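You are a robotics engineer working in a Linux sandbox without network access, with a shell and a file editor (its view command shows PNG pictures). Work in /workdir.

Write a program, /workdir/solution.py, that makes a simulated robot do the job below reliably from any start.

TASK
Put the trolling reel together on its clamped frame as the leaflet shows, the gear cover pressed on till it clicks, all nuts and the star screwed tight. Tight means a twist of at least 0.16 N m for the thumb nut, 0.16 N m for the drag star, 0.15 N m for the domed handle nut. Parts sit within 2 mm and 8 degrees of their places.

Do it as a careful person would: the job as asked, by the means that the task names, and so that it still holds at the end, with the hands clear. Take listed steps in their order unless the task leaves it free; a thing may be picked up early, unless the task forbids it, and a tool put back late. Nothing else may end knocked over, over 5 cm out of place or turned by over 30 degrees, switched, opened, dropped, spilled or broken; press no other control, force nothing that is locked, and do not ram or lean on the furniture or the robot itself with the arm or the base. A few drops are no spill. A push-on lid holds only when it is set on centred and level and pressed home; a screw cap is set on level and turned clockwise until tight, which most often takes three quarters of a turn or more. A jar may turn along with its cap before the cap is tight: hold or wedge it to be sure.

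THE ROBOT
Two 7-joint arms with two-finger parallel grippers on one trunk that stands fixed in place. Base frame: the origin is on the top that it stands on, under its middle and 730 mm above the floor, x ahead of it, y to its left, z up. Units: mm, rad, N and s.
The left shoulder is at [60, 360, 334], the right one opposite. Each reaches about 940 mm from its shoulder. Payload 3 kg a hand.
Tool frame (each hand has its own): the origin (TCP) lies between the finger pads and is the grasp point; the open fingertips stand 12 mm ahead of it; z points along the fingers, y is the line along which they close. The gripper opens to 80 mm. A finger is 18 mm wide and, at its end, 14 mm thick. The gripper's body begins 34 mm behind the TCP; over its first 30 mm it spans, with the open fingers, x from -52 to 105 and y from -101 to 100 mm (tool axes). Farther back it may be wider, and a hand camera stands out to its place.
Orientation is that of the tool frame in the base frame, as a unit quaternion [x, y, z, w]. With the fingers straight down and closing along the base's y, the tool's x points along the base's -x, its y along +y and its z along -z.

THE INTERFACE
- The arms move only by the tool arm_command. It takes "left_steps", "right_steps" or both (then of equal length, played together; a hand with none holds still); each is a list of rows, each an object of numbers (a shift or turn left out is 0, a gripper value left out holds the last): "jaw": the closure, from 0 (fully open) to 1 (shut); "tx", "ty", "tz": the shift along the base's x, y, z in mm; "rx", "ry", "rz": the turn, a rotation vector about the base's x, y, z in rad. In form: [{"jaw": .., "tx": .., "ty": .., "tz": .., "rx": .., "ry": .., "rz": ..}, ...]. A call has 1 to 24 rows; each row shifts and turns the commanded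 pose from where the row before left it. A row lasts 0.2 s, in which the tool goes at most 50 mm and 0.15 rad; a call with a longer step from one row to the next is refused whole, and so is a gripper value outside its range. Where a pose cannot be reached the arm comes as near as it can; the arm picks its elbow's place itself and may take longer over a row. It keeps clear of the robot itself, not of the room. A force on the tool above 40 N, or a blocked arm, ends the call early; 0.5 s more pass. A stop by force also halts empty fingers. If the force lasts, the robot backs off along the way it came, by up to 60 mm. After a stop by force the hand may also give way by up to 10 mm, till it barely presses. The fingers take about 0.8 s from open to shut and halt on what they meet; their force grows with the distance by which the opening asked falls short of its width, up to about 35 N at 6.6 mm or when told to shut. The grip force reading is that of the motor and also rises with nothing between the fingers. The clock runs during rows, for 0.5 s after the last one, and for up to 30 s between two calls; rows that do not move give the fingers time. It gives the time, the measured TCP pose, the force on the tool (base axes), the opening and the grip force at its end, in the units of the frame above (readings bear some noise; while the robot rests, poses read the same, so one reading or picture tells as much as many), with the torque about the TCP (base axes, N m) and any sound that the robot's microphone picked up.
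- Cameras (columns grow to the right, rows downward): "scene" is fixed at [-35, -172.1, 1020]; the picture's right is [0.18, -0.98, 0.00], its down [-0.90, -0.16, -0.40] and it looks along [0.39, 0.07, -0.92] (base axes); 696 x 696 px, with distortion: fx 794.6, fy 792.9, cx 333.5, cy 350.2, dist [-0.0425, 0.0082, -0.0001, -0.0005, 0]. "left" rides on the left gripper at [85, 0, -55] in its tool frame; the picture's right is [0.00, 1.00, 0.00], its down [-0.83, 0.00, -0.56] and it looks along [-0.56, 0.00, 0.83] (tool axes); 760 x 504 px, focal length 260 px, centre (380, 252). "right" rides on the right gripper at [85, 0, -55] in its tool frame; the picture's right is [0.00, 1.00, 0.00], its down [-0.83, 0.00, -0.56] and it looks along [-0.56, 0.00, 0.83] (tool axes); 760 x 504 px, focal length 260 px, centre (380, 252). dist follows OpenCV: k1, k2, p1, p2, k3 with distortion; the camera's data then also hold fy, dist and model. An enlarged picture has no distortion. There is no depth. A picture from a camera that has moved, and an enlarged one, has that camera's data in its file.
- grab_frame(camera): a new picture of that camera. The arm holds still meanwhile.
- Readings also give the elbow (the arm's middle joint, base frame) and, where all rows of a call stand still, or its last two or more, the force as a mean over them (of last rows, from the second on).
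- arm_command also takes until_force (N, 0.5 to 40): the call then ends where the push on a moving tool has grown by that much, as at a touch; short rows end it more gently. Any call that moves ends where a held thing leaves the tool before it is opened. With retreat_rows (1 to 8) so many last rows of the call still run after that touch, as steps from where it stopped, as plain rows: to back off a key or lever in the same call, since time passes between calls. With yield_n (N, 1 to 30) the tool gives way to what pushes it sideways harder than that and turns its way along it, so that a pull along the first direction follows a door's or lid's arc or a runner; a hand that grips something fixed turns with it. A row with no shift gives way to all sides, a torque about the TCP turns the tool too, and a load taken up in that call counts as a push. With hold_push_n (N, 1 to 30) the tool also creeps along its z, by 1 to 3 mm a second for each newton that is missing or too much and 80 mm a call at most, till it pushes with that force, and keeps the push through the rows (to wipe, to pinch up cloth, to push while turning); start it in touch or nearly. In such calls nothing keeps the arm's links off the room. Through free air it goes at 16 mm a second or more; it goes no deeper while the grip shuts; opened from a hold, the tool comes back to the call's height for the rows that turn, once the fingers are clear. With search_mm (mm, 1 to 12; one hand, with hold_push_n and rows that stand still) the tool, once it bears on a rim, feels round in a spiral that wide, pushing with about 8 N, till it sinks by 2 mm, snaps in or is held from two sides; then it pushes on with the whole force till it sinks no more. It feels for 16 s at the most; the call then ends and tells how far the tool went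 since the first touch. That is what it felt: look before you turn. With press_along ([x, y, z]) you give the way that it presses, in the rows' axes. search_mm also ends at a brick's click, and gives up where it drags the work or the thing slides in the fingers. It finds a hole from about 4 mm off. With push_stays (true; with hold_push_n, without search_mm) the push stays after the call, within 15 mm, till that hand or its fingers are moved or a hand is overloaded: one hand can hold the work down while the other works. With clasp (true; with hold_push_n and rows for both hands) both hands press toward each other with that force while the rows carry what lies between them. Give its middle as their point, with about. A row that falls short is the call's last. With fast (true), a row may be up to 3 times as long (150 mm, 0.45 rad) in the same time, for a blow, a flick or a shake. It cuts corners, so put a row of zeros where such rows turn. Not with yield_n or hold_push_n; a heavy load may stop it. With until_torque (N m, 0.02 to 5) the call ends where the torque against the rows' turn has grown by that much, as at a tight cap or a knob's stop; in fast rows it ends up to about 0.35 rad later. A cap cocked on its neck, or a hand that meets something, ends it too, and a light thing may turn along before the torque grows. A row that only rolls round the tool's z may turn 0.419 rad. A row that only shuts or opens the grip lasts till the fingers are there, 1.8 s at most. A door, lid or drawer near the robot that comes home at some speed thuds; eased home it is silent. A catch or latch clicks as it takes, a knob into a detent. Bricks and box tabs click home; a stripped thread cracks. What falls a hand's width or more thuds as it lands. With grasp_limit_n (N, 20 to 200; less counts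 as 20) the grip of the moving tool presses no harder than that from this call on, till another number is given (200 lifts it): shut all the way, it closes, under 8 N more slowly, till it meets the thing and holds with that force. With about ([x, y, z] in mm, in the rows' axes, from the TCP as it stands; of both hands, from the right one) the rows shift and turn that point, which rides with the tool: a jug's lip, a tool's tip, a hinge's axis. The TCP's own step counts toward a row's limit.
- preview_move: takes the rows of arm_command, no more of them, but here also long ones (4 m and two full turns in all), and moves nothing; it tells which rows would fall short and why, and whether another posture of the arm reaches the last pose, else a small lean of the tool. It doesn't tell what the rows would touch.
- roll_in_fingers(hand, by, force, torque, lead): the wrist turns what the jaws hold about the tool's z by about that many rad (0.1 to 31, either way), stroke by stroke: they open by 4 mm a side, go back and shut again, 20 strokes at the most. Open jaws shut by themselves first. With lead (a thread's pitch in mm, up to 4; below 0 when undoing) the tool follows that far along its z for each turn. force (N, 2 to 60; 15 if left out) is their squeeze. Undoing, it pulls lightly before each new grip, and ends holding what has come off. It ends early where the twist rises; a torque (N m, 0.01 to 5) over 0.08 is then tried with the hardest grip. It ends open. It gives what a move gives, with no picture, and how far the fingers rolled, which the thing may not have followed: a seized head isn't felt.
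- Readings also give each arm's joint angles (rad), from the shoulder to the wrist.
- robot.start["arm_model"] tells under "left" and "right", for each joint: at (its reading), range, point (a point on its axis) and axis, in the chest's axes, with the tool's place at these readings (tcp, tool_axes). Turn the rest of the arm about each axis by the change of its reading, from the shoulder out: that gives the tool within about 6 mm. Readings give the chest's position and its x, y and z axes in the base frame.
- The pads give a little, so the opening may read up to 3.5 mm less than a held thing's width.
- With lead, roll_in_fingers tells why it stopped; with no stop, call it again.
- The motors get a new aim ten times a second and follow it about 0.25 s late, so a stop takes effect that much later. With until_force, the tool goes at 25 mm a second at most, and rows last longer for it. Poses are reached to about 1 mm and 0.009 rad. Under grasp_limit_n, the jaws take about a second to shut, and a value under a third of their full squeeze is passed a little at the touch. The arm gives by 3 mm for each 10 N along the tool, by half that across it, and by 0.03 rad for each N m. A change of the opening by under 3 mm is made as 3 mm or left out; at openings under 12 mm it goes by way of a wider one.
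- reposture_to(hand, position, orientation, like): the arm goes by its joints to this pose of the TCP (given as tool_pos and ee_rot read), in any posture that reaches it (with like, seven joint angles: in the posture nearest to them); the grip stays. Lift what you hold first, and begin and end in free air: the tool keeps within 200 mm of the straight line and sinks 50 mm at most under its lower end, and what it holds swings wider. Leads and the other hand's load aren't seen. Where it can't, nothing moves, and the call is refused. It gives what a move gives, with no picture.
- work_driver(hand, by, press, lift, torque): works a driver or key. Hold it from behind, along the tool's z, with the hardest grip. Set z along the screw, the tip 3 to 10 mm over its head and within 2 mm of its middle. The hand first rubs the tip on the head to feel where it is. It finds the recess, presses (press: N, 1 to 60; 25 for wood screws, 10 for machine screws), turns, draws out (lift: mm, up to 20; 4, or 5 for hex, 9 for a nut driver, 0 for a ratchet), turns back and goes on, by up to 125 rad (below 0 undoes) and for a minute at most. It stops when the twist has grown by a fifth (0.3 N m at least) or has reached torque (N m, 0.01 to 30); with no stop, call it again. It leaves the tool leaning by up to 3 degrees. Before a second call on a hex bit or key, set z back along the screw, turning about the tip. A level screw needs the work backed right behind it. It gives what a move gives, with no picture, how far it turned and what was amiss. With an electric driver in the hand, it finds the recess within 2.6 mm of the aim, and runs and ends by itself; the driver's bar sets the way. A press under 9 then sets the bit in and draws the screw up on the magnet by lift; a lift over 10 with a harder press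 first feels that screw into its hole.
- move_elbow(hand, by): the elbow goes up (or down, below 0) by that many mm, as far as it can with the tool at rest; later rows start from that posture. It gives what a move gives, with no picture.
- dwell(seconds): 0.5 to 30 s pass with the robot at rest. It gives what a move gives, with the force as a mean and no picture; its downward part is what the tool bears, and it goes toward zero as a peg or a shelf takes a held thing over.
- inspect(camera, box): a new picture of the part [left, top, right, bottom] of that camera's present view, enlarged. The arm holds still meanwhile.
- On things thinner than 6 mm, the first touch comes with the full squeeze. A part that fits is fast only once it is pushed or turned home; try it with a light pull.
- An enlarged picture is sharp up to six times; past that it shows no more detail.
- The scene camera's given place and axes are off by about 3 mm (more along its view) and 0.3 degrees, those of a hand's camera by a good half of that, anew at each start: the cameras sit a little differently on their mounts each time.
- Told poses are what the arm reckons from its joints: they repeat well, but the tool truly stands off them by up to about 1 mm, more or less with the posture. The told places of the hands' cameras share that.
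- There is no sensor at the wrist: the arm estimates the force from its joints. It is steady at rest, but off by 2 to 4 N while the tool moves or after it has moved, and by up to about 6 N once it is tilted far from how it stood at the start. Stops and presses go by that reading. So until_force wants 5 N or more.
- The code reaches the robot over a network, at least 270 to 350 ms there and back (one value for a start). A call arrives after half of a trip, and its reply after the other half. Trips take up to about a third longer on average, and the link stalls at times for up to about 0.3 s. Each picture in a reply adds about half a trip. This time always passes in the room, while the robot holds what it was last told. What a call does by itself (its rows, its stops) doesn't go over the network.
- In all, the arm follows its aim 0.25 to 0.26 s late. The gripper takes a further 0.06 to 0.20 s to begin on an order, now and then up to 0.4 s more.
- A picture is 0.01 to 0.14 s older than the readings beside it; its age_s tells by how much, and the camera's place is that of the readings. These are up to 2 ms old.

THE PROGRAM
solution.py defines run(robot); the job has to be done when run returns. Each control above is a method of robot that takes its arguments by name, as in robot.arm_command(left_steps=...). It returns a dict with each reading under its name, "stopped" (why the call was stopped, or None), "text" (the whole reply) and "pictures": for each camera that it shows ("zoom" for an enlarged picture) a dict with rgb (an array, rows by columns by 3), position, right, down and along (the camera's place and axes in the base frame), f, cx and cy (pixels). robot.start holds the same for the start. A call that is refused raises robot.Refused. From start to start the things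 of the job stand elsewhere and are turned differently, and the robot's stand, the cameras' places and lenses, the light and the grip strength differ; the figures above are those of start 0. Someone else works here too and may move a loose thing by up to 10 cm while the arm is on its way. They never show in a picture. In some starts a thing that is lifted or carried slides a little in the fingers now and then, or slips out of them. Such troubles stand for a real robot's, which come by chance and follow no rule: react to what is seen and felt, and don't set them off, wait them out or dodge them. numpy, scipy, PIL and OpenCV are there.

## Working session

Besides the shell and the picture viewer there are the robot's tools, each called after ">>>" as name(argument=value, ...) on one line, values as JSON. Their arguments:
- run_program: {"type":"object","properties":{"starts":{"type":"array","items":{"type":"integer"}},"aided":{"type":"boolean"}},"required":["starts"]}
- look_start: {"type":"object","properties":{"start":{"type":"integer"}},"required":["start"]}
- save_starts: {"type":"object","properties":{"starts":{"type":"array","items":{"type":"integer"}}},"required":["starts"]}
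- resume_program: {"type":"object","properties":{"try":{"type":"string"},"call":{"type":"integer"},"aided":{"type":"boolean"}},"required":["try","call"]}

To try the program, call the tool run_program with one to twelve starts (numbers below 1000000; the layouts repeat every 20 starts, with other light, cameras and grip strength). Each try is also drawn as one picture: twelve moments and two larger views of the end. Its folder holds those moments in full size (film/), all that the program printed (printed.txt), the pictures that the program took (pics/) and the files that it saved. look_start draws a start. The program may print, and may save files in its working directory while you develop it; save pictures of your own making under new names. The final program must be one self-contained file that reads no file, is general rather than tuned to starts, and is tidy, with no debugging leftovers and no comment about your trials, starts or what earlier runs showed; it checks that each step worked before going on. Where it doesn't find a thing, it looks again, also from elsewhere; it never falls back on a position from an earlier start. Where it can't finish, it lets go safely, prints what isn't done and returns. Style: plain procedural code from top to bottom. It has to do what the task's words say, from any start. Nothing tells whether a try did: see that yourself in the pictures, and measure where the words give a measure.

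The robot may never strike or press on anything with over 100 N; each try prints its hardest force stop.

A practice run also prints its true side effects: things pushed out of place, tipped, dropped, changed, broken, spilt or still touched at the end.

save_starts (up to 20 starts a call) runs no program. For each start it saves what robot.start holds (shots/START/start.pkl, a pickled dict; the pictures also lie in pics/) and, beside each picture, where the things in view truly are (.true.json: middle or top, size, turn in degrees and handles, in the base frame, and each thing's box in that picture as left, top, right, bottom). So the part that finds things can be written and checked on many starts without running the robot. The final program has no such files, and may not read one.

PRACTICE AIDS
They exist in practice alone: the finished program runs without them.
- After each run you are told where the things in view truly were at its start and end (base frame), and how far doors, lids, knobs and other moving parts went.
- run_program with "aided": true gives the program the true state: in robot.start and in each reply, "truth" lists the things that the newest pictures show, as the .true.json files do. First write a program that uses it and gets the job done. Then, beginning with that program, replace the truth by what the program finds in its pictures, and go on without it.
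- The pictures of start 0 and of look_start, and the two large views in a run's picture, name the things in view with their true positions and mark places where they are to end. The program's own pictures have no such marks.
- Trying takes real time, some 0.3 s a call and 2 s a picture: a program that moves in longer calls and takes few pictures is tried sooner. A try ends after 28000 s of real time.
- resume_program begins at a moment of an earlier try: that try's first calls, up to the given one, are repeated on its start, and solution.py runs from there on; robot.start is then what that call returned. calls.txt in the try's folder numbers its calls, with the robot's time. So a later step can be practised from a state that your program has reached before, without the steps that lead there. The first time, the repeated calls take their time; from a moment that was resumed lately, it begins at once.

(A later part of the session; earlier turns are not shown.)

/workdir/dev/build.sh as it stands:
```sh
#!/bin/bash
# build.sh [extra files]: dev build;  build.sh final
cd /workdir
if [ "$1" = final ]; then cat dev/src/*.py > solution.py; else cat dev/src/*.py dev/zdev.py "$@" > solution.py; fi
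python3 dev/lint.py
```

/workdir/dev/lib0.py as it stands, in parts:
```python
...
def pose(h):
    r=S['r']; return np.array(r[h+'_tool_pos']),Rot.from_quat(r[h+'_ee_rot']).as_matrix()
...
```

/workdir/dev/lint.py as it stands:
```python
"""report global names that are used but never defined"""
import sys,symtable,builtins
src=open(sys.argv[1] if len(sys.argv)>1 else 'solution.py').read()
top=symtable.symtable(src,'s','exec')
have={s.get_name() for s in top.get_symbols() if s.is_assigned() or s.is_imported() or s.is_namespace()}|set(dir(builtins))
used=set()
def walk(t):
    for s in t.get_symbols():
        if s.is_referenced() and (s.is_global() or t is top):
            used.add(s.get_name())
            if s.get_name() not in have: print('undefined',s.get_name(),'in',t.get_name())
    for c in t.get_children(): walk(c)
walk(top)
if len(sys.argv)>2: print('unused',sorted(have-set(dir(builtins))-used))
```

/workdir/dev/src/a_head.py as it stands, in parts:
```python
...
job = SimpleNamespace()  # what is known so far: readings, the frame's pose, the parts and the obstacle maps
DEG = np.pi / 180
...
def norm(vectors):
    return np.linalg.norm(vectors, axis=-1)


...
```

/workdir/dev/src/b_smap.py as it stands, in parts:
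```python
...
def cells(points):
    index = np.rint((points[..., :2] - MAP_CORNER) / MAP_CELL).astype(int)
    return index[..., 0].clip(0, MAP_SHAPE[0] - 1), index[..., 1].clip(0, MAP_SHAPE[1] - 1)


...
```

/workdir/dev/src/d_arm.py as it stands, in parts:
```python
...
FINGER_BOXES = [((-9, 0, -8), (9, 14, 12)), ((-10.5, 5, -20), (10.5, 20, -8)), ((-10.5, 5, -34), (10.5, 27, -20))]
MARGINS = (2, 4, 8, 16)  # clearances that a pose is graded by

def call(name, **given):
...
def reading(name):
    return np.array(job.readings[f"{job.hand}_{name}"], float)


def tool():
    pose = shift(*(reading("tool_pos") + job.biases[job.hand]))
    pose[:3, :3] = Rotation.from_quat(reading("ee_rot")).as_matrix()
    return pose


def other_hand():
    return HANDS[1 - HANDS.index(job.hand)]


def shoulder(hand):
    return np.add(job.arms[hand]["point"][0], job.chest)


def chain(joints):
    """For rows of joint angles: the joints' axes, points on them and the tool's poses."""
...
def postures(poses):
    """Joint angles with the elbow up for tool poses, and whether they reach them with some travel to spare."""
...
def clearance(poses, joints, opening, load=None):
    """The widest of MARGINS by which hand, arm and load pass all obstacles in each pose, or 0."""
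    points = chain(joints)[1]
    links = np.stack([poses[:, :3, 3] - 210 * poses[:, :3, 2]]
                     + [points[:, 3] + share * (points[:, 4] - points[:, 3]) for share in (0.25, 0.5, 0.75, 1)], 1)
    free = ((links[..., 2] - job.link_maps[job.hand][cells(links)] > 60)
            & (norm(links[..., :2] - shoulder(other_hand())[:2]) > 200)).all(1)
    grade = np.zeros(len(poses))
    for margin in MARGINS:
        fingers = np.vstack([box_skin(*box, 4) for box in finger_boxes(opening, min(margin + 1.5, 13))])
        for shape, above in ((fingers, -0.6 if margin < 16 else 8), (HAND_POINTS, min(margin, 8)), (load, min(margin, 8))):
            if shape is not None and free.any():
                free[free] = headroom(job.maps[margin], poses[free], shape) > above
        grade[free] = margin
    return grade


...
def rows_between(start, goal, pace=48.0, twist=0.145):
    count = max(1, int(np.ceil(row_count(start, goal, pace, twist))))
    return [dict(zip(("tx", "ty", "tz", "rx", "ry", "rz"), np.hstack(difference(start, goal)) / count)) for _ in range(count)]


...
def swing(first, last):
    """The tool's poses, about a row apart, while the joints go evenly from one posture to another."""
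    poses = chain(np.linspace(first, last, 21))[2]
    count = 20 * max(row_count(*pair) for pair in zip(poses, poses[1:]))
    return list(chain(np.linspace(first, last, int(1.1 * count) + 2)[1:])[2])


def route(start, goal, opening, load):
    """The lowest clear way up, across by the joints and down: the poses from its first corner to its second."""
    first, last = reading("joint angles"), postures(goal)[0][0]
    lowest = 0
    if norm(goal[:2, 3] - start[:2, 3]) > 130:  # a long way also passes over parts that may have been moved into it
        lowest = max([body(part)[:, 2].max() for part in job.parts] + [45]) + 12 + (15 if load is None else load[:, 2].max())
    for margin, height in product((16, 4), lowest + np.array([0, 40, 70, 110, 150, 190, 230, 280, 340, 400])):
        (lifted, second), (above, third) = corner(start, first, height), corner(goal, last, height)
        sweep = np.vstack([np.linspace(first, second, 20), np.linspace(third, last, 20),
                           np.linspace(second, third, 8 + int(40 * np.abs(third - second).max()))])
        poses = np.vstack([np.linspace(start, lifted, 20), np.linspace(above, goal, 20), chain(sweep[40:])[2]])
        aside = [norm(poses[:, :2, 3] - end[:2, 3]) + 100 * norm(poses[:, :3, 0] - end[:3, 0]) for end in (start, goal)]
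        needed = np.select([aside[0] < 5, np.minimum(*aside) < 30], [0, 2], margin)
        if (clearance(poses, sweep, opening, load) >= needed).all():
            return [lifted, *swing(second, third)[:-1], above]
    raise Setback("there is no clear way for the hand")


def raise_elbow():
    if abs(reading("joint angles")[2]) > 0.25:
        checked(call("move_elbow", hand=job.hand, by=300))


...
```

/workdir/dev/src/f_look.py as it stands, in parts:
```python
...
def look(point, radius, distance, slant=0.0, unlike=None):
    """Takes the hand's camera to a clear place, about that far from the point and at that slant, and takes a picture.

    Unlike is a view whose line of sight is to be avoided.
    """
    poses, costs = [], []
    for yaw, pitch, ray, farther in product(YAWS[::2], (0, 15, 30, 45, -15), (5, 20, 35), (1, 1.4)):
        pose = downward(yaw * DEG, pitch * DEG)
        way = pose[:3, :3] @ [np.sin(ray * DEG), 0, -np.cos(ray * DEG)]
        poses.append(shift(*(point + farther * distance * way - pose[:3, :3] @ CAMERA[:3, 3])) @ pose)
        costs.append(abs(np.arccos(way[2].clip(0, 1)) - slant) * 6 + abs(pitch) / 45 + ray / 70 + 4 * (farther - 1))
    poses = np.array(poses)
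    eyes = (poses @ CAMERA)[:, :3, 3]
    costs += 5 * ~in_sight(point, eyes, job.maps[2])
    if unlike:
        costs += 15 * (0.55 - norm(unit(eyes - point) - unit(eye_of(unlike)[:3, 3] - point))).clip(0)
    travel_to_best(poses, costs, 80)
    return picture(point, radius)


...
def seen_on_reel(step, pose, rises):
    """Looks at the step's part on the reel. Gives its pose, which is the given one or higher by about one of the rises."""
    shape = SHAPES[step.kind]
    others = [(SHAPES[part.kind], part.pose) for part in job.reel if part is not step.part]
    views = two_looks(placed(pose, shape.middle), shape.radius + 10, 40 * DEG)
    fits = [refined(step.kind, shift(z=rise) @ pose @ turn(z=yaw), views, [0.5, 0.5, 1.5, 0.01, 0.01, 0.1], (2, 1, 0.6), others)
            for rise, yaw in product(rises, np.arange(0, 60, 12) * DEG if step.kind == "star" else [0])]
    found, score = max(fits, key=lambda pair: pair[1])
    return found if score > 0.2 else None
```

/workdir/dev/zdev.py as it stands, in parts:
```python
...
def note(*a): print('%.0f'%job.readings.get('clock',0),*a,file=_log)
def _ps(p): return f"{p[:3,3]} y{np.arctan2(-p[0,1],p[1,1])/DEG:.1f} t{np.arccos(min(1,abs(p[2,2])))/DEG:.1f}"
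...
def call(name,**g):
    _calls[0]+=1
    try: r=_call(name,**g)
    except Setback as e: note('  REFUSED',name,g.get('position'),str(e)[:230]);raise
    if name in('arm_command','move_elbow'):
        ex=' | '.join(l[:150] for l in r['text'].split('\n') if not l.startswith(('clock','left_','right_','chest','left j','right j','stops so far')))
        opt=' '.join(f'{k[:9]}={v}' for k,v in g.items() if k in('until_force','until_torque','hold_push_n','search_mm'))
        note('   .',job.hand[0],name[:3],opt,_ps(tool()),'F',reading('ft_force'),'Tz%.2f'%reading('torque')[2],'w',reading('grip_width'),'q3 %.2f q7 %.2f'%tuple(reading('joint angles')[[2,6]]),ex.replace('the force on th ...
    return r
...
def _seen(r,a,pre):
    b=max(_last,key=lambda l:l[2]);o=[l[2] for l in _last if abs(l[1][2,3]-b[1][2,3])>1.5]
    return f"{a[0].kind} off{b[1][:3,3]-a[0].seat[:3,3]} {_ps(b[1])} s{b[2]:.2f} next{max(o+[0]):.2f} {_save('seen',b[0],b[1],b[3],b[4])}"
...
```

View /workdir/v/a.png

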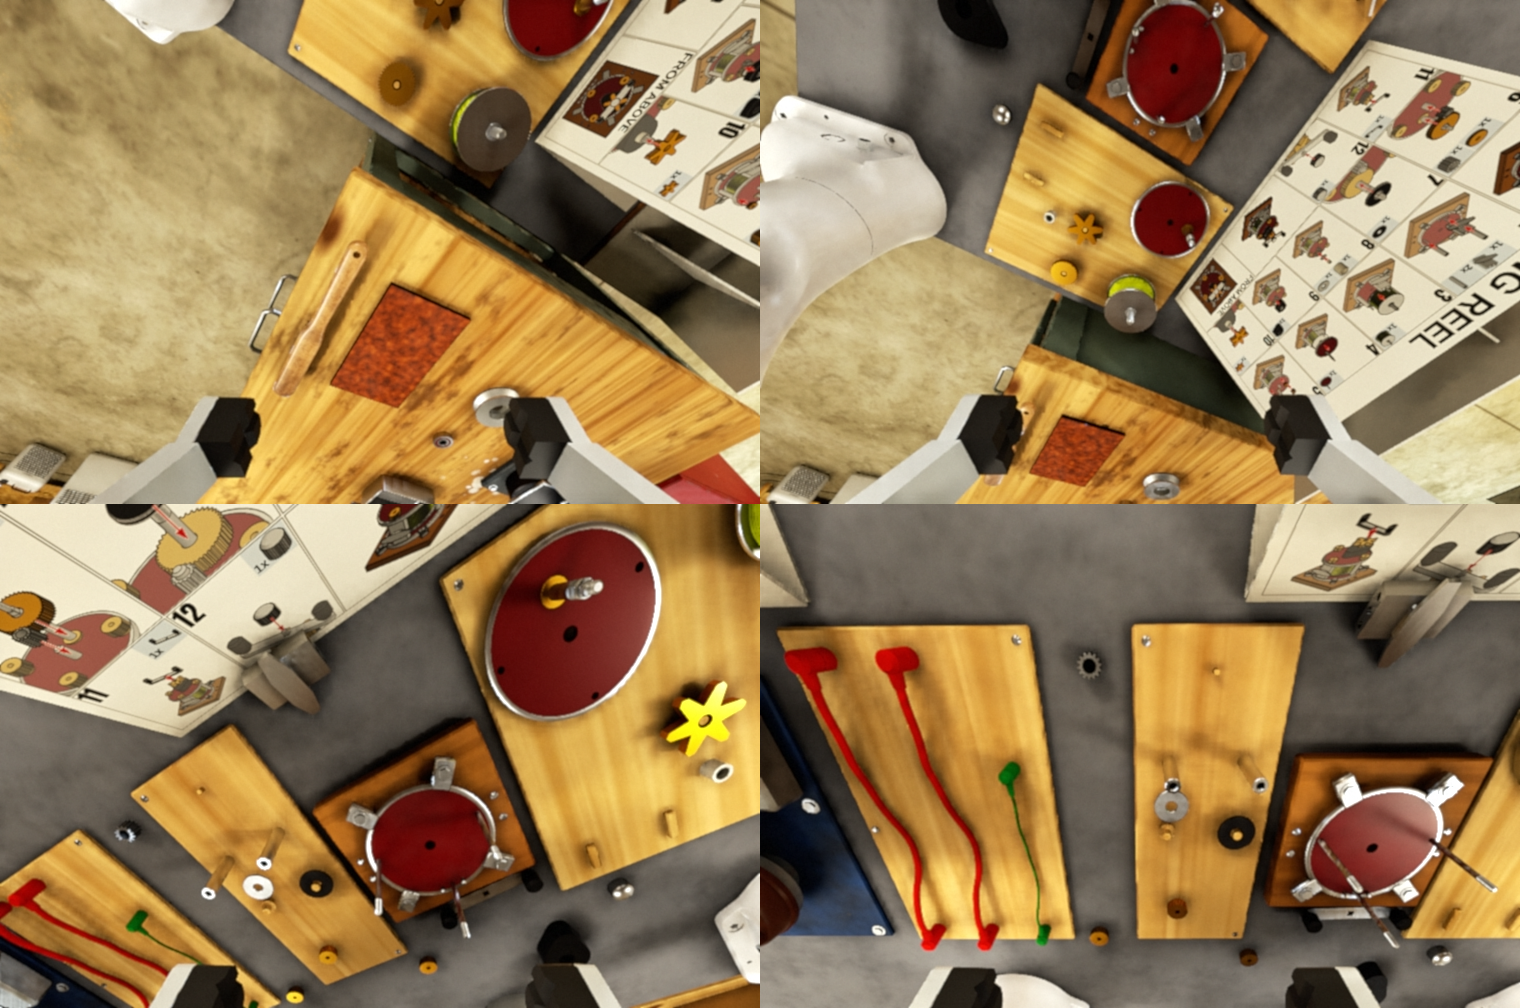

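```bash
cd /workdir && python3 - <<'E'
p='dev/src/d_arm.py';s=open(p).read()
s=s.replace('''def route(start, goal, opening, load):''','''def passable(poses):
    """Whether the robot itself finds that the tool can go through the poses."""
    poses = [tool(), poses[0], *poses[1:-2][::1 + len(poses) // 20], *poses[-2:]]
    rows = [rows_between(*pair, 4000, 4)[0] for pair in zip(poses, poses[1:])]
    return "fall short" not in call("preview_move", **{job.hand + "_steps": rows})["text"]


def route(start, goal, opening, load):''')
s=s.replace('''            return [lifted, *swing(second, third)[:-1], above]
''','''            across = [lifted, *swing(second, third)[:-1], above]
            if passable([*across, goal]):
                return across
''')
s=s.replace('''    if abs(reading("joint angles")[2]) > 0.25:
''','''    if chain(postures(tool())[0])[1][0, 3, 2] - reading("elbow")[2] > 15:
''')
s=s.replace('''    free = ((links[..., 2] - job.link_maps[job.hand][cells(links)] > 60)
            & (norm(links[..., :2] - shoulder(other_hand())[:2]) > 200)).all(1)
''','''    corners = HAND_CORNERS @ poses[:, :3, :3].transpose(0, 2, 1) + poses[:, None, :3, 3]
    free = ((links[..., 2] - job.link_maps[job.hand][cells(links)] > 60).all(1)
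            & (norm(links[..., :2] - shoulder(other_hand())[:2]) > 200).all(1)
            & (norm((corners - shoulder(other_hand())) * [1, 1, 0.8]) > 160).all(1))
''')
s=s.replace('''MARGINS = (2''','''HAND_CORNERS = np.array([(0, -100, -70), (0, 100, -70), (100, 0, -60), (0, 0, 0)])
MARGINS = (2''')
open(p,'w').write(s)
p='dev/src/f_look.py';s=open(p).read()
s=s.replace('''        costs.append(abs(np.arccos(way[2].clip(0, 1)) - slant) * 6 + abs(pitch) / 45 + ray / 70 + 4 * (farther - 1))
''','''        cut_off = max(np.arctan(radius / distance / farther) - (ray + 10) * DEG, 0)
        costs.append(abs(np.arccos(way[2].clip(0, 1)) - slant) * 6 + abs(pitch) / 45 + ray / 70 + 4 * (farther - 1) + 6 * cut_off)
''')
s=s.replace('''    found, score = max(fits, key=lambda pair: pair[1])
''','''    found, score = max(fits, key=lambda pair: pair[1] * (1.15 if abs(pair[0][2, 3] - pose[2, 3]) < 1 else 1))
''')
open(p,'w').write(s)
p='dev/zdev.py';s=open(p).read()
s=s.replace('''    if name in('arm_command','move_elbow'):''','''    if name=='preview_move' and 'fall short' in r['text']: note('  PREVIEW',job.hand[0],_ps(job.aim),r['text'][:200].replace('\\n',' '))
    if name in('arm_command','move_elbow'):''')
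s=s.replace("'q3 %.2f q7 %.2f'%tuple(reading('joint angles')[[2,6]]),ex","'q3 %.2f q7 %.2f'%tuple(reading('joint angles')[[2,6]]),ex.replace('hand out of reach, approached as far as the arm can','OOR')")
s=s.replace("b=max(_last,key=lambda l:l[2]);o=","b=([l for l in _last if l[1] is r] or [max(_last,key=lambda l:l[2])])[0];o=")
open(p,'w').write(s)
E
dev/build.sh; cat > dev/L.sh <<'E'
#!/bin/bash
# L.sh RUN [from] [to] : log without motion lines
awk -v a=${2:-0} -v b=${3:-99999} '$1>=a && $1<=b' /workdir/runs/$1/log.txt | grep -v '^[0-9]*    \.' | cut -c1-${W:-200}
E
cat > dev/M.sh <<'E'
#!/bin/bash
awk -v a=${2:-0} -v b=${3:-99999} '$1>=a && $1<=b' /workdir/runs/$1/log.txt | sed -e 's/   */ /g' -e 's/\[ /[/g' | cut -c1-${W:-220}
E
chmod +x dev/*.sh
```

```text
(no output)
```

>>> run_program(starts=[27,22,34])

```text
start 27: the program ran to its end; ended at 2722 s after 1409 calls; force stops 0; side effects: none; picture: runs/021_start27/film.png
truly, at the start (base frame, mm): reel pillar middle [415.0, 100.0, 36.0], turned -90.0 degrees; reel pillar middle [415.0, 165.0, 36.0], turned -90.0 degrees; reel foot middle [207.0, -10.0, 28.0], turned 140.0 degrees; wound reel spool middle [450.0, -330.0, 56.0], turned -90.0 degrees; reel head plate middle [444.0, -181.0, 43.0], turned -87.0 degrees; small pinion middle [194.0, 200.0, 7.0], turned 133.0 degrees; main gear middle [330.0, -347.0, 19.0], turned -90.0 degrees; black drag washer middle [350.0, 100.0, 19.0], turned -90.0 degrees; steel washer middle [248.0, 141.0, 9.0], turned -56.0 degrees; white spacer sleeve middle [99.0, -194.0, 8.0], turned 36.0 degrees; reel handle middle [162.0, -115.0, 15.0], turned 115.0 degrees; thumb nut middle [145.0, 144.0, 7.0], turned -38.0 degrees; thumb nut middle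 [77.0, 171.0, 7.0], turned -178.0 degrees; thumb nut middle [137.0, 30.0, 7.0], turned -106.0 degrees; gear cover middle [309.0, -134.0, 20.0], turned -133.0 degrees; drag star middle [330.0, -260.0, 19.0], turned -90.0 degrees
truly, at the end (base frame, mm): reel pillar middle [349.0, 25.0, 58.0], turned -87.0 degrees; reel pillar middle [349.0, -76.0, 58.0], turned -112.0 degrees; reel foot middle [284.0, -25.0, 58.0], turned -89.0 degrees; wound reel spool middle [340.0, -25.0, 67.0], turned -65.0 degrees; reel head plate middle [340.0, -25.0, 121.0], turned -90.0 degrees; main gear middle [370.0, -25.0, 101.0], turned -37.0 degrees; black drag washer middle [370.0, -25.0, 107.0], turned -105.0 degrees; reel handle middle [370.0, -25.0, 156.0], turned 90.0 degrees; thumb nut middle [349.0, -75.0, 102.0], turned 7.0 degrees; thumb nut middle [289.0, -25.0, 101.0], turned 90.0 degrees; thumb nut middle [349.0, 25.0, 101.0], turned -70.0 degrees; gear cover middle [362.0, -25.0, 106.0], turned -87.0 degrees; drag star middle [370.0, -25.0, 133.0], turned -82.0 degrees; domed handle nut middle [370.0, -25.0, 161.0], turned -137.0 degrees; wire brush middle [370.0, -620.0, 170.0], turned -88.0 degrees
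the thumb nut has moved; trying again
the thumb nut is not where it was seen; trying again
the domed nut does not go on; trying again
the domed nut does not go on; trying again
the domed nut does not go on; trying again
the domed nut is not on its seat; trying again
the domed nut is not where it was seen; trying again
the domed nut was not found; trying again
the domed nut was not found; trying again
the domed nut was not found; trying again
Stopped, because the domed nut was not found. Not done: domed nut

start 22: the program ran to its end; ended at 580 s after 307 calls; force stops 0; side effects: none; picture: runs/021_start22/film.png
truly, at the start (base frame, mm): reel pillar middle [415.0, 100.0, 36.0], turned -90.0 degrees; reel pillar middle [415.0, 165.0, 36.0], turned -90.0 degrees; reel foot middle [213.0, 118.0, 36.0], turned 167.0 degrees; wound reel spool middle [450.0, -330.0, 56.0], turned -90.0 degrees; reel head plate middle [448.0, -185.0, 43.0], turned -90.0 degrees; small pinion middle [456.0, 24.0, 7.0], turned -166.0 degrees; main gear middle [330.0, -347.0, 19.0], turned -90.0 degrees; black drag washer middle [350.0, 100.0, 19.0], turned -90.0 degrees; steel washer middle [283.0, 106.0, 9.0], turned -86.0 degrees; white spacer sleeve middle [248.0, -313.0, 16.0], turned -50.0 degrees; reel handle middle [281.0, -203.0, 17.0], turned -97.0 degrees; thumb nut middle [454.0, -45.0, 7.0], turned -173.0 degrees; thumb nut middle [179.0, -107.0, 7.0], turned 119.0 degrees; thumb nut middle [493.0, -89.0, 7.0], turned 25.0 degrees; gear cover middle [334.0, -171.0, 20.0], turned -88.0 degrees; drag star middle [330.0, -260.0, 19.0], turned -90.0 degrees
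truly, at the end (base frame, mm): reel pillar middle [415.0, 100.0, 36.0], turned -90.0 degrees; reel pillar middle [415.0, 165.0, 36.0], turned -90.0 degrees; reel foot middle [213.0, 118.0, 36.0], turned 167.0 degrees; wound reel spool middle [450.0, -330.0, 56.0], turned -90.0 degrees; reel head plate middle [448.0, -185.0, 43.0], turned -90.0 degrees; small pinion middle [456.0, 24.0, 7.0], turned -166.0 degrees; main gear middle [330.0, -347.0, 19.0], turned -90.0 degrees; black drag washer middle [350.0, 100.0, 19.0], turned -90.0 degrees; steel washer middle [283.0, 106.0, 9.0], turned -86.0 degrees; white spacer sleeve middle [248.0, -313.0, 16.0], turned -50.0 degrees; reel handle middle [281.0, -203.0, 17.0], turned -97.0 degrees; thumb nut middle [454.0, -45.0, 7.0], turned -173.0 degrees; thumb nut middle [179.0, -107.0, 7.0], turned 119.0 degrees; thumb nut middle [493.0, -89.0, 7.0], turned 25.0 degrees; gear cover middle [334.0, -171.0, 20.0], turned -88.0 degrees; drag star middle [330.0, -260.0, 19.0], turned -90.0 degrees
the frame was not found; trying again
the frame was not found; trying again
the frame was not found; trying again
the frame was not found; trying again
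the frame was not found; trying again
the frame was not found; trying again
the frame was not found; trying again
the frame was not found; trying again
Stopped, because the frame was not found. Not done: everything

start 34: the program ran to its end; ended at 1845 s after 932 calls; force stops 5, the hardest at 40 N; side effects: none; picture: runs/021_start34/film.png
truly, at the start (base frame, mm): reel pillar middle [415.0, 100.0, 36.0], turned -90.0 degrees; reel pillar middle [415.0, 165.0, 36.0], turned -90.0 degrees; reel foot middle [258.0, 141.0, 36.0], turned 32.0 degrees; wound reel spool middle [450.0, -330.0, 56.0], turned -90.0 degrees; reel head plate middle [448.0, -208.0, 43.0], turned -87.0 degrees; small pinion middle [371.0, 249.0, 7.0], turned -39.0 degrees; main gear middle [330.0, -347.0, 19.0], turned -90.0 degrees; black drag washer middle [350.0, 100.0, 19.0], turned -90.0 degrees; steel washer middle [326.0, 174.0, 9.0], turned -88.0 degrees; white spacer sleeve middle [118.0, -217.0, 8.0], turned 79.0 degrees; reel handle middle [153.0, -83.0, 15.0], turned 154.0 degrees; thumb nut middle [191.0, 36.0, 7.0], turned 165.0 degrees; thumb nut middle [472.0, 50.0, 7.0], turned 23.0 degrees; thumb nut middle [275.0, -224.0, 15.0], turned 101.0 degrees; gear cover middle [312.0, -147.0, 20.0], turned 96.0 degrees; drag star middle [330.0, -260.0, 19.0], turned -90.0 degrees
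truly, at the end (base frame, mm): reel pillar middle [349.0, 25.0, 58.0], turned -131.0 degrees; reel pillar middle [349.0, -75.0, 58.0], turned -128.0 degrees; reel foot middle [284.0, -25.0, 58.0], turned -90.0 degrees; wound reel spool middle [340.0, -25.0, 67.0], turned -69.0 degrees; reel head plate middle [340.0, -25.0, 121.0], turned -90.0 degrees; small pinion middle [340.0, -25.0, 101.0], turned -124.0 degrees; main gear middle [371.0, -25.0, 101.0], turned -118.0 degrees; black drag washer middle [370.0, -25.0, 108.0], turned -103.0 degrees; steel washer middle [326.0, 174.0, 9.0], turned -88.0 degrees; white spacer sleeve middle [118.0, -217.0, 8.0], turned 79.0 degrees; reel handle middle [153.0, -83.0, 15.0], turned 154.0 degrees; thumb nut middle [349.0, -75.0, 101.0], turned 123.0 degrees; thumb nut middle [289.0, -25.0, 101.0], turned -24.0 degrees; thumb nut middle [349.0, 25.0, 101.0], turned 100.0 degrees; gear cover middle [312.0, -147.0, 20.0], turned 96.0 degrees; drag star middle [330.0, -260.0, 19.0], turned -90.0 degrees
the hand was stopped: stopped in row 5 (right hand): the held thing left the tool; the commanded pose is now the measured one; trying again
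the hand was stopped: stopped in row 6 (left hand): the force on the tool passed its limit at 40 N (the readings are from after the stop); the commanded pose is now the measured one; trying again
there is no clear way for the hand; trying again
there is no clear way for the hand; trying again
the hand cannot get at the steel washer; trying again
the hand cannot get at the steel washer; trying again
the hand cannot get at the steel washer; trying again
the hand cannot get at the steel washer; trying again
the hand cannot get at the steel washer; trying again
the hand cannot get at the steel washer; trying again
the hand cannot get at the steel washer; trying again
the hand cannot get at the steel washer; trying again
Stopped, because the hand cannot get at the steel washer. Not done: steel washer, sleeve, cover, star, handle, domed nut
```

```bash
cd /workdir; W=190 dev/L.sh 021_start27 480 | grep -v -e plan_for -e 'SETBACK in do_step' -e DONE | head -120
```

```text
487   PREVIEW r [ 65.1 189.3  82.2] y120.0 t15.0 right hand would fall short: row 5, 6, 7, 8, 9, 10, 11, 12, 13 (row 5: the arm would meet the other arm; short by 2.0 mm and 0.07 rad; anothe
495 examine thumb nut [ 76.  170.4  -0.2] y-0.8 t0.0 {'thumb nut': 0.79, 'pinion': 0.46, 'sleeve': 0.46, 'domed nut': 0.72} o16 cpu5.8
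513 take thumb nut hover0.86 all0.79 d[ 0.1 -0.1  0. ] w21.1/21.4 cpu0.2
519 has_slid thumb nut False d[1.  0.1 0.4] r[ 0.  -0.3 -0. ] tight0.75 loose0.83 d[ 2.5  0.6 -0.3] r[ 0.1  1.3 -1.7] o17 cpu0.4
539 seen_on_reel thumb nut off[-0.4 -0.1  0.9] [287.  -25.8  99.9] y-59.6 t0.2 s0.79 next0.00 o18 cpu1.2
691 screw thumb nut right pitch0 sweep120 turns7.8 tight=False cpu0.6
699 seen_on_reel thumb nut off[-0.1  0.  -4.6] [287.2 -25.6  94.4] y-0.3 t0.2 s0.79 next0.32 o19 cpu1.3
748 screw thumb nut right pitch0 sweep120 turns2.0 tight=False cpu0.4
756 seen_on_reel thumb nut off[-0.1  0.1 -4.8] [287.3 -25.6  94.2] y0.3 t0.2 s0.78 next0.34 o20 cpu1.4
756 == STEP 6 thumb nut call 370
765 examine thumb nut [143.5 142.9  -0.1] y-2.6 t0.0 {'thumb nut': 0.78, 'pinion': 0.55, 'sleeve': 0.55, 'domed nut': 0.73} o21 cpu6.1
777 SETBACK in take : the thumb nut has moved
777   best thumb nut [143.4 142.4  -0.2] y-2.6 t0.0 0.05 o22
777 SETBACK in fetch : the thumb nut has moved
791 SETBACK in examine : the thumb nut is not where it was seen
791   best thumb nut [162.2 172.   10.7] y0.3 t90.0 0.12 o23
791 SETBACK in fetch : the thumb nut is not where it was seen
811 examine thumb nut [136.   29.5  -0.4] y0.0 t0.0 {'thumb nut': 0.78, 'pinion': 0.47, 'sleeve': 0.52, 'domed nut': 0.73} o24 cpu6.1
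830 take thumb nut hover0.86 all0.79 d[0.1 0.  0.3] w20.5/21.4 cpu0.3
836 has_slid thumb nut False d[ 0.5 -0.2 -0.1] r[ 0.  -0.1 -0.1] tight0.82 loose0.88 d[ 1.1 -0.4 -0.5] r[ 0.  -0.3 -2.2] o25 cpu0.3
856 seen_on_reel thumb nut off[-0.   0.3 -0.4] [347.1  24.9  98.6] y61.6 t0.3 s0.76 next0.00 o26 cpu1.7
999 screw thumb nut right pitch0 sweep110 turns7.8 tight=False cpu0.5
1007 seen_on_reel thumb nut off[ 0.1  0.2 -5.1] [347.3  24.8  93.8] y0.4 t0.4 s0.74 next0.32 o27 cpu1.4
1044 screw thumb nut right pitch0 sweep110 turns1.5 tight=False cpu0.3
1052 seen_on_reel thumb nut off[ 0.1  0.  -4.9] [347.3  24.6  94. ] y1.4 t0.5 s0.75 next0.31 o28 cpu1.4
1052 == STEP 7 thumb nut call 515
1090 survey handle(160,-116)0.75 cover(307,-135)0.76 sleeve(98,-194)0.88 domed(247,-257)0.75 thumb(69,143)0.72 steel(246,140)0.63 star(328,-260)0.50 black(349,99)0.54 main(328,-347)0.51 pini
1102   PREVIEW r [ 73.9 151.2  59.2] y60.0 t0.0 right hand would fall short: row 1, 2, 3, 4, 5, 6, 7, 8, 9, 10 (row 1: the arm would meet the other arm; short by 187.0 mm and 0.0 rad; anothe
1107 examine thumb nut [ 69.  142.8   0.1] y2.0 t0.0 {'thumb nut': 0.78, 'pinion': 0.52, 'sleeve': 0.52, 'domed nut': 0.72} o29 cpu6.3
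1127 take thumb nut hover0.83 all0.80 d[-0.   0.   0.1] w20.8/21.4 cpu0.2
1133 has_slid thumb nut False d[0.7 0.3 0.2] r[ 0.   0.1 -0.1] tight0.84 loose0.87 d[ 1.4  0.5 -0.2] r[0.  0.7 0.8] o30 cpu0.4
1152 seen_on_reel thumb nut off[ 0.4 -0.1 -0.4] [347.7 -75.9  98.6] y0.5 t0.4 s0.80 next0.00 o31 cpu1.9
1258 screw thumb nut right pitch0 sweep115 turns7.8 tight=True cpu1.0
1271 seen_on_reel thumb nut off[ 0.2  0.1 -4.5] [347.5 -75.8  94.5] y2.0 t0.0 s0.80 next0.29 o32 cpu2.0
1271 == STEP 8 main gear call 629
1309 examine main gear [ 328.2 -347.6   14.2] y4.6 t0.0 {'main gear': 0.62} o33 cpu3.2
1326 take main gear hover0.72 all0.65 d[ 0.  -0.   0.2] w42.4/44.0 cpu0.3
1331 has_slid main gear False d[-0.7 -0.5 -0.9] r[0.  0.1 0. ] tight0.75 loose0.84 d[ 1.6 -0.8 -2.5] r[-0.1  1.   0.7] o34 cpu1.0
1350 seen_on_reel main gear off[-0.5  0.4  0.6] [367.9 -25.2  96.5] y64.6 t0.3 s0.69 next0.36 o35 cpu3.8
1350 == STEP 9 pinion call 670
1366 examine pinion [191.5 199.9  -0.4] y11.9 t0.9 {'pinion': 0.97, 'thumb nut': 0.55, 'sleeve': 0.58, 'domed nut': 0.53} o36 cpu5.5
1397 examine pinion [191.9 199.5  -0.1] y12.1 t0.0 {'pinion': 1.0, 'thumb nut': 0.51, 'sleeve': 0.65, 'domed nut': 0.44} o37 cpu4.4
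1417 take pinion hover1.01 all1.00 d[ 0. -0. -0.] w14.6/16.4 cpu0.8
1421 has_slid pinion False d[ 0.2 -0.5  0.1] r[ 0.  -0.1 -0.2] tight0.96 loose0.96 d[ 0.7 -0.5 -0.3] r[ 0.   0.  -0.2] o38 cpu0.6
1437 seen_on_reel pinion off[-0.3 -0.3  0.2] [338.  -25.9  94.2] y-60.5 t0.3 s0.97 next0.62 o39 cpu1.8
1437 == STEP 10 black washer call 715
1453 examine black washer [348.4  99.4  17. ] y0.3 t0.0 {'black washer': 0.88} o40 cpu2.5
1478 take black washer hover0.89 all0.86 d[-0.1 -0.1  0.4] w34.6/35.9 cpu1.1
1483 has_slid black washer False d[ 0.1 -0.4  0.3] r[-0.  -0.3 -0. ] tight0.87 loose0.87 d[-0.1 -0.4  0.4] r[-0.  -0.5 -0.1] o41 cpu0.4
1506 seen_on_reel black washer off[-0.1  0.4 -0. ] [368.2 -25.2 105.9] y-15.7 t0.1 s0.96 next0.76 o42 cpu1.9
1506 == STEP 11 steel washer call 754
1519 examine steel washer [246.6 139.9   7.6] y-2.6 t0.1 {'steel washer': 0.93} o43 cpu2.0
1536 take steel washer hover0.94 all0.93 d[-0.  -0.  -0.1] w30.4/32.0 cpu0.3
1542 has_slid steel washer False d[ 0.1  0.5 -0.1] r[-0.1  1.   0. ] tight0.82 loose0.85 d[-3.3  0.8  2.5] r[-0.1 -0.7 -0.2] o44 cpu0.3
1559 seen_on_reel steel washer off[-0.2  0.5 -0.7] [368.1 -25.1 108.2] y-15.0 t0.4 s0.92 next0.82 o45 cpu1.8
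1559 == STEP 12 sleeve call 787
1593 examine sleeve [  97.5 -194.1   -0.4] y-3.1 t0.1 {'sleeve': 0.96, 'thumb nut': 0.42, 'pinion': 0.54, 'domed nut': 0.47} o46 cpu7.8
1618 take sleeve hover0.97 all0.93 d[-0.  -0.   0.6] w14.8/16.0 cpu0.5
1622 has_slid sleeve False d[-0.9 -0.   0.3] r[ 0.   1.1 -0.1] tight0.87 loose0.88 d[-2.3 -0.1  1.7] r[-0.   2.7  0.3] o47 cpu0.3
1643 seen_on_reel sleeve off[-0.  -0.7 -0.7] [368.4 -26.3 111.2] y44.2 t0.9 s0.91 next0.72 o48 cpu1.7
1643 == STEP 13 cover call 829
1653 examine cover [ 313.  -140.3    8.1] y-42.6 t0.1 {'cover': 0.73} o49 cpu1.9
1668 take cover hover0.86 all0.74 d[-0.1 -0.2 -0. ] w53.3/54.6 cpu0.4
1674 has_slid cover False d[-0.1 -0.3  0.7] r[ 0.1  0.5 -0. ] tight0.81 loose0.82 d[-0.2 -0.3  0.7] r[ 0.2  0.5 -0.2] o50 cpu0.4
1714 seen_on_reel cover off[ 0.2  0.1 -0.1] [368.6 -25.5  95.3] y2.3 t0.2 s0.79 next0.45 o51 cpu1.8
1735 == STEP 14 star call 875
1746 examine star [ 327.9 -260.7   14.7] y29.6 t0.0 {'star': 0.82} o52 cpu2.1
1759 take star hover0.87 all0.84 d[-0.   0.   0.1] w44.2/44.4 cpu0.3
1763 has_slid star False d[ 0.2 -0.5  0. ] r[-0.  -0.2 -0.1] tight0.87 loose0.88 d[ 0.3 -0.7 -0.1] r[-0.  -0.2 -0.1] o53 cpu0.4
1780 seen_on_reel star off[-0.2 -0.   0.3] [368.2 -25.6 134.3] y29.6 t0.5 s0.82 next0.43 o54 cpu2.7
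1863 screw star left pitch0 sweep240 turns7.8 tight=True cpu0.5
1870 seen_on_reel star off[-0.5 -0.1 -5.3] [367.9 -25.7 128.6] y38.1 t0.3 s0.82 next0.48 o55 cpu2.8
1870 == STEP 15 handle call 942
1881 examine handle [ 160.3 -115.5    1.1] y24.8 t0.1 {'handle': 0.71} o56 cpu3.8
1901 take handle hover0.73 all0.70 d[-0.1 -0.   0.2] w14.8/16.0 cpu0.6
1906 has_slid handle False d[ 0.9 -0.2 -0.3] r[0.1 0.6 0.1] tight0.75 loose0.75 d[ 1.  -0.2 -0.5] r[0.1 0.6 0. ] o57 cpu0.6
1928 has_slid handle False d[ 0.6 -0.   0.1] r[-0.   0.1  0.1] tight0.74 loose0.74 d[ 0.7 -0.   0.1] r[-0.   0.2  0.1] o58 cpu0.5
1947 seen_on_reel handle off[-0.6  0.3  1.7] [367.8 -25.2 141.7] y0.1 t0.7 s0.74 next0.44 o59 cpu1.3
1947 == STEP 16 domed nut call 985
1959 examine domed nut [ 246.1 -257.3    8. ] y-6.1 t0.1 {'domed nut': 0.77, 'thumb nut': 0.66, 'pinion': 0.5, 'sleeve': 0.47} o60 cpu4.7
1978 take domed nut hover0.72 all0.74 d[-0.  -0.2 -0.2] w20.8/21.4 cpu0.2
1984 has_slid domed nut False d[ 0.3 -0.2 -0. ] r[-0.1  1.4  0. ] tight0.82 loose0.87 d[ 0.3 -0.2  0.5] r[-0.   2.8 -0.3] o61 cpu0.2
2005 has_slid domed nut False d[0.3 0.  0.3] r[-0.  -0.1  0. ] tight0.81 loose0.81 d[ 0.1 -0.   0.7] r[-0.   0.4  0.3] o62 cpu0.2
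2028 has_slid domed nut False d[-0.4  0.  -0.8] r[ 0.   1.4 -0. ] tight0.77 loose0.81 d[-0.8  0.4 -1. ] r[-0.1  0.2  0.4] o63 cpu0.3
2049 has_slid domed nut False d[-0.1  0.3  0.1] r[ 0.  -0.1  0. ] tight0.81 loose0.82 d[-0.4  0.3  0.3] r[ 0.  -0.1 -0. ] o64 cpu0.3
2068 has_slid domed nut False d[ 0.  -0.   0.3] r[ 0.1 -0.2 -0.1] tight0.80 loose0.81 d[0.3 0.  0.1] r[-0.  0. -0.] o65 cpu0.3
2087 SETBACK in put_on : the domed nut does not go on
2094 has_slid domed nut False d[-0.1 -0.1 -0.2] r[-0.1 -0.9  0. ] tight0.83 loose0.84 d[-1.8 -0.3  1.7] r[ 0.   0.4 -0.2] o66 cpu0.3
2114 examine domed nut [ 369.2 -225.9    7.5] y-0.3 t2.8 {'domed nut': 0.77, 'thumb nut': 0.63, 'pinion': 0.47, 'sleeve': 0.49} o67 cpu4.9
2133 take domed nut hover0.72 all0.74 d[ 0.1  0.  -0.1] w20.5/21.4 cpu0.2
2139 has_slid domed nut False d[ 0.  -0.1  0.1] r[ 0.   0.1 -0. ] tight0.75 loose0.75 d[ 0.2 -0.1  0.1] r[ 0.   0.6 -0.1] o68 cpu0.3
2158 has_slid domed nut False d[-0.2 -0.  -0. ] r[ 0.1  1.8 -0. ] tight0.72 loose0.78 d[-2.1  0.1  1.5] r[0.1 2.1 0. ] o69 cpu0.3
2179 has_slid domed nut False d[ 0.1 -0.1  0.1] r[-0.1  0.4  0.1] tight0.72 loose0.79 d[-2.6 -0.3  2.5] r[-0.   1.5  0.4] o70 cpu0.2
2205 has_slid domed nut False d[-0.3  0.1  0.2] r[ 0.1  0.7 -0. ] tight0.72 loose0.78 d[-3.1  0.1  2.3] r[ 0.2  0.7 -0.9] o71 cpu0.3
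2227 has_slid domed nut False d[ 0.1 -0.3  0. ] r[-0.1  1.1  0.1] tight0.71 loose0.79 d[-2.9 -0.7  2.3] r[0.1 1.3 0.1] o72 cpu0.3
2246 SETBACK in put_on : the domed nut does not go on
2252 has_slid domed nut False d[0.3 0.5 0.2] r[ 0.1 -1.4 -0.1] tight0.74 loose0.76 d[-0.1  0.5  0.6] r[ 0.1 -1.1 -1. ] o73 cpu0.3
2271 examine domed nut [ 369.7 -226.2    7.1] y-0.4 t0.0 {'domed nut': 0.74, 'thumb nut': 0.63, 'pinion': 0.48, 'sleeve': 0.57} o74 cpu5.2
2290 take domed nut hover0.70 all0.70 d[0.1 0.1 0.7] w21.1/21.4 cpu0.2
2295 has_slid domed nut False d[-0.3 -0.2 -0.2] r[-0.1 -0.   0. ] tight0.77 loose0.77 d[ 0.1 -0.3 -0.5] r[-0.1 -0.1  0.1] o75 cpu0.3
2316 has_slid domed nut False d[-0.1 -0.2 -0.1] r[ 0.1 -0.4  0. ] tight0.78 loose0.78 d[ 0.2 -0.3  0.6] r[0.1 2.2 0. ] o76 cpu0.3
2338 has_slid domed nut False d[ 0.2 -0.3  0.5] r[-0.  -0.3  0. ] tight0.76 loose0.78 d[ 0.2 -0.4  0.8] r[-0.1  0.5 -0.1] o77 cpu0.3
2357 has_slid domed nut False d[-0.   0.1 -0.2] r[ 0.1 -0.2  0.1] tight0.75 loose0.77 d[-0.3  0.2  0.8] r[ 0.1  2.2 -0.1] o78 cpu0.3
2377 has_slid domed nut False d[-0.   0.1  0.3] r[-0.  -0.7 -0.1] tight0.78 loose0.80 d[ 1.3  0.  -0.5] r[-0.  -0.1 -0.3] o79 cpu0.3
2396 SETBACK in put_on : the domed nut does not go on
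2402 has_slid domed nut False d[0.2 0.2 0.1] r[ 0.  -0.5  0. ] tight0.74 loose0.76 d[-1.9  0.3  1.6] r[-0.1 -1.3  0.3] o80 cpu0.4
2422 examine domed nut [ 369.  -225.3    6.8] y-2.7 t0.1 {'domed nut': 0.75, 'thumb nut': 0.62, 'pinion': 0.5, 'sleeve': 0.58} o81 cpu6.6
2443 take domed nut hover0.69 all0.68 d[-0.1 -0.2  0.2] w20.8/21.4 cpu0.3
2450 has_slid domed nut False d[-0.2  0.1  0.2] r[ 0.1  0.1 -0. ] tight0.78 loose0.83 d[-1.8  0.5  1.4] r[-0.   0.7 -0.9] o82 cpu0.3
2470 seen_on_reel domed nut off[-0.3  0.1  2.4] [368.1 -25.4 152.3] y86.3 t1.0 s0.78 next0.00 o83 cpu1.4
2470 SETBACK in check_seat : the domed nut is not on its seat
2517 survey domed(330,-259)0.10 cpu7.1
2559 SETBACK in examine : the domed nut is not where it was seen
2559   best domed nut [ 330.6 -260.1   13.3] y-0.5 t1.5 0.28 o84
2559 SETBACK in fetch : the domed nut is not where it was seen
2620 survey  cpu7.4
2658 survey  cpu6.8
2706 survey  cpu7.4
2721 END real6060 cpu425 mem270
```

```bash
cd /workdir && W=170 dev/M.sh 021_start27 1225 1258 | cut -d' ' -f1,5- | sed 's/the commanded pose is now the measured one//' ; echo; W=170 dev/M.sh 021_start27 1906 1936| cut -d' ' -f1,5-; echo;  W=200 dev/M.sh 021_start27 1984 2003| cut -d' ' -f1,5-; echo; W=170 dev/M.sh 021_start27 1838 1863| cut -d' ' -f1,5-
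```

```text
1226 [346.7 -75.8 111.7] y124.7 t0.2 F [-1.2 3. -0.4] Tz0.00 w 28.9 q3 0.48 q7 -1.34 
1228 until_tor=0.35 [348.1 -75.6 112.9] y9.9 t0.3 F [-1.1 2.3 0.4] Tz-0.26 w 20.5 q3 0.37 q7 0.65 
1230 [348.1 -75.8 113. ] y125.5 t0.3 F [-1.4 1.7 0.3] Tz-0.08 w 28.6 q3 0.48 q7 -1.37 
1234 until_tor=0.35 [348.9 -75.5 113. ] y9.3 t0.2 F [4.2 2.2 1.3] Tz0.00 w 20.5 q3 0.37 q7 0.66 
1237 [347. -75.9 112.9] y124.8 t0.3 F [-0.5 1.1 0.5] Tz0.05 w 28.6 q3 0.48 q7 -1.35 
1240 until_tor=0.35 [348.6 -75.5 112. ] y9.6 t0.4 F [5.5 2.5 0.2] Tz-0.06 w 20.5 q3 0.36 q7 0.65 
1243 [347.4 -75.3 112. ] y125.0 t0.3 F [-0.8 1.4 0.7] Tz0.01 w 28.6 q3 0.48 q7 -1.36 
1246 until_tor=0.35 [348.2 -75.5 112.5] y9.8 t0.2 F [1.9 4.2 0.5] Tz-0.06 w 20.8 q3 0.37 q7 0.65 
1249 [347.3 -76.4 112.3] y125.1 t0.2 F [-1.2 1. 0.5] Tz0.02 w 28.6 q3 0.48 q7 -1.35 
1252 until_tor=0.35 [348.7 -75.4 112.8] y9.8 t0.4 F [-0.7 1.8 -0.1] Tz-0.10 w 20.8 q3 0.37 q7 0.65 stopped in row 8 (right hand): the torque grew by the amount as
1253 until_tor=0.35 [345.4 -75.3 112.8] y-2.5 t0.6 F [-6.2 0.2 1.6] Tz0.04 w 20.5 q3 0.36 q7 0.88 stopped in row 1 (right hand): the torque grew by the amount ask
1254 until_tor=0.35 [339.9 -74.7 112.8] y-5.8 t0.7 F [-14.3 2.6 4.2] Tz0.02 w 20.5 q3 0.36 q7 0.95 stopped in row 1 (right hand): the torque grew by the amount as
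1257 [339.9 -74.7 112.8] y-6.1 t0.7 F [-1.2 1.1 0.1] Tz0.03 w 29.4 q3 0.36 q7 0.95 
1258 [344.5 -75.1 132.9] y-5.5 t0.7 F [-1.2 1.5 -0.1] Tz0.00 w 29.4 q3 0.37 q7 0.89 
1258 right pitch0 sweep115 turns7.8 tight=True cpu1.0

1906 [367.4 -24.6 177.8] y-90.3 t0.3 F [0.1 -0.1 2.1] Tz-0.05 w 14.8 q3 0.57 q7 -0.61 
1906 d[0.9 -0.2 -0.3] r[0.1 0.6 0.1] tight0.75 loose0.75 d[1. -0.2 -0.5] r[0.1 0.6 0. ] o57 cpu0.6
1908 [368.9 -25.7 170.4] y-89.7 t0.5 F [-0.3 -0.4 1.6] Tz0.08 w 14.8 q3 0.56 q7 -0.61 
1911 until_for=7 [369.1 -25. 158.5] y-89.7 t0.5 F [0. 0.1 2.9] Tz0.08 w 14.8 q3 0.56 q7 -0.59 stopped in row 9 (left hand): UF; ~ now lies on the row's line, as f
1918 hold_push=10 search_mm=3 [368.4 -24.4 153.7] y-90.3 t0.5 F [0.1 0.6 4.2] Tz-0.03 w 14.8 q3 0.55 q7 -0.59 the left tool went since the first touch: [-0.8, 0.7
1919 until_for=7 [368.5 -24.4 153.7] y-90.3 t0.5 F [0.1 0.4 2.7] Tz-0.02 w 14.8 q3 0.55 q7 -0.59 stopped in row 2 (left hand): UF; ~ now lies on the row's line, a
1925 hold_push=10 search_mm=3 [368.3 -25. 153.9] y-90.2 t0.8 F [-0.1 -0.3 1. ] Tz0.03 w 14.8 q3 0.55 q7 -0.58 the left tool went since the first touch: [-0.3, -0.
1926 [367.3 -25.2 177.2] y-90.2 t0.8 F [-0.1 0. 0.2] Tz-0.31 w 14.8 q3 0.57 q7 -0.62 
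1928 [369. -25.3 177.9] y-90.2 t0.8 F [-0.3 0.2 0.9] Tz-0.26 w 14.8 q3 0.57 q7 -0.62 
1928 d[0.6 -0. 0.1] r[-0. 0.1 0.1] tight0.74 loose0.74 d[0.7 -0. 0.1] r[-0. 0.2 0.1] o58 cpu0.5
1929 [369.2 -25.4 170. ] y-89.7 t0.7 F [-0.4 -0.7 1.4] Tz0.00 w 14.8 q3 0.56 q7 -0.61 
1931 [368.2 -26.1 169.6] y-89.7 t0.6 F [-0.1 -0.6 1.2] Tz-0.07 w 14.8 q3 0.56 q7 -0.60 
1932 until_for=7 [368.8 -26.3 168.5] y-89.7 t0.7 F [-0.6 -0.3 1.5] Tz-0.11 w 14.8 q3 0.56 q7 -0.59 stopped in row 4 (left hand): UF; ~ now lies on the row's line,

1984 [369.4 -26.4 186.7] y179.8 t0.3 F [-0.6 -0.6 2.6] Tz-0.13 w 20.8 q3 0.47 q7 -2.21 
1984 False d[0.3 -0.2 -0. ] r[-0.1 1.4 0. ] tight0.82 loose0.87 d[0.3 -0.2 0.5] r[-0. 2.8 -0.3] o61 cpu0.2
1986 [369.3 -25.6 177.9] y-179.7 t1.6 F [-0.5 -0.6 1.6] Tz-0.02 w 20.8 q3 0.46 q7 -2.22 
1987 [370.4 -25.5 179.2] y-179.7 t1.6 F [-1.8 -1.2 0.8] Tz-0.10 w 20.8 q3 0.46 q7 -2.23 
1988 [369.3 -25.5 179.4] y179.9 t1.6 F [-0.6 0.4 0.9] Tz-0.12 w 20.8 q3 0.46 q7 -2.23 
1990 until_for=7 [369.3 -25.5 172.8] y179.9 t1.6 F [0. 0.7 2. ] Tz0.04 w 20.5 q3 0.46 q7 -2.22 stopped in row 5 (left hand): UF; ~ now lies on the row's line, as far along as th
1995 hold_push=10 search_mm=3 [369. -25.5 172.7] y179.5 t0.6 F [1.5 -2. 1.2] Tz0.00 w 20.5 q3 0.46 q7 -2.21 the left tool went since the first touch: [-0.2, 0.1, -0.1] | stopped in row 3 (left
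1997 until_for=7 [369. -25.5 172.7] y179.5 t0.5 F [1. -1.3 1.6] Tz0.02 w 20.5 q3 0.46 q7 -2.21 stopped in row 3 (left hand): UF; ~ now lies on the row's line, as far along as th
2002 hold_push=10 search_mm=3 [368.6 -25.4 172.8] y179.7 t0.4 F [1.5 -0.9 2.4] Tz0.01 w 20.5 q3 0.47 q7 -2.20 the left tool went since the first touch: [-0.5, 0.1, 0.0] | stopped in row 3 (lef

1838 until_tor=0.35 [368.4 -25.5 143.4] y149.1 t0.2 F [0.3 0.6 1.7] Tz-0.06 w 44.2 q3 0.95 q7 -2.49 
1841 [368.7 -25.6 143.7] y29.7 t0.0 F [-0.3 0. 2. ] Tz-0.07 w 62.1 q3 0.35 q7 1.49 
1845 until_tor=0.35 [368.5 -25.3 143. ] y149.1 t0.2 F [1.2 0.4 2. ] Tz-0.01 w 44.2 q3 0.95 q7 -2.49 
1849 [368.5 -25.7 143.9] y29.7 t0.3 F [-0.6 -0.4 0.8] Tz-0.12 w 62.1 q3 0.35 q7 1.49 
1853 until_tor=0.35 [368.6 -25.5 141.4] y149.8 t0.6 F [3.4 -1.6 2.5] Tz0.29 w 44.2 q3 0.95 q7 -2.48 
1856 [368.1 -25.6 141.9] y29.8 t0.3 F [-0.9 -0.3 2.4] Tz-0.04 w 62.1 q3 0.34 q7 1.49 
1858 until_tor=0.35 [368.5 -25.6 141.9] y29.8 t0.2 F [0.1 -1.6 3.6] Tz0.23 w 44.2 q3 0.34 q7 1.50 stopped in row 3 (left hand): the torque grew by the amount aske
1859 until_tor=0.35 [371.7 -21.5 142.2] y30.4 t0.2 F [4.6 11.6 2.1] Tz0.15 w 47.1 q3 0.33 q7 1.50 stopped in row 2 (left hand): the torque grew by the amount aske
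1860 until_tor=0.35 [383.6 -22.7 144.8] y2.7 t1.2 F [9.5 -6.3 2.2] Tz0.05 w 30.7 q3 0.37 q7 1.02 stopped in row 2 (left hand): the torque grew by the amount asked
1862 [383.6 -22.8 144.7] y2.7 t0.9 F [0.7 2. 2.7] Tz-0.04 w 61.9 q3 0.37 q7 1.02 
1863 [380.9 -20. 163.2] y2.7 t0.9 F [-0.3 -1.3 1.1] Tz-0.24 w 61.9 q3 0.39 q7 0.99 
1863 pitch0 sweep240 turns7.8 tight=True cpu0.5
```

```bash
cd /workdir && python3 - <<'E'
import cv2,numpy as np
a=[cv2.imread(f'runs/021_start27/{f}.jpg') for f in('o059_seen','o083_seen','o032_seen','o020_seen')]
cv2.imwrite('v/a.png',np.vstack([np.hstack(a[:2]),np.hstack(a[2:])]))
E
```

```text
(no output)
```

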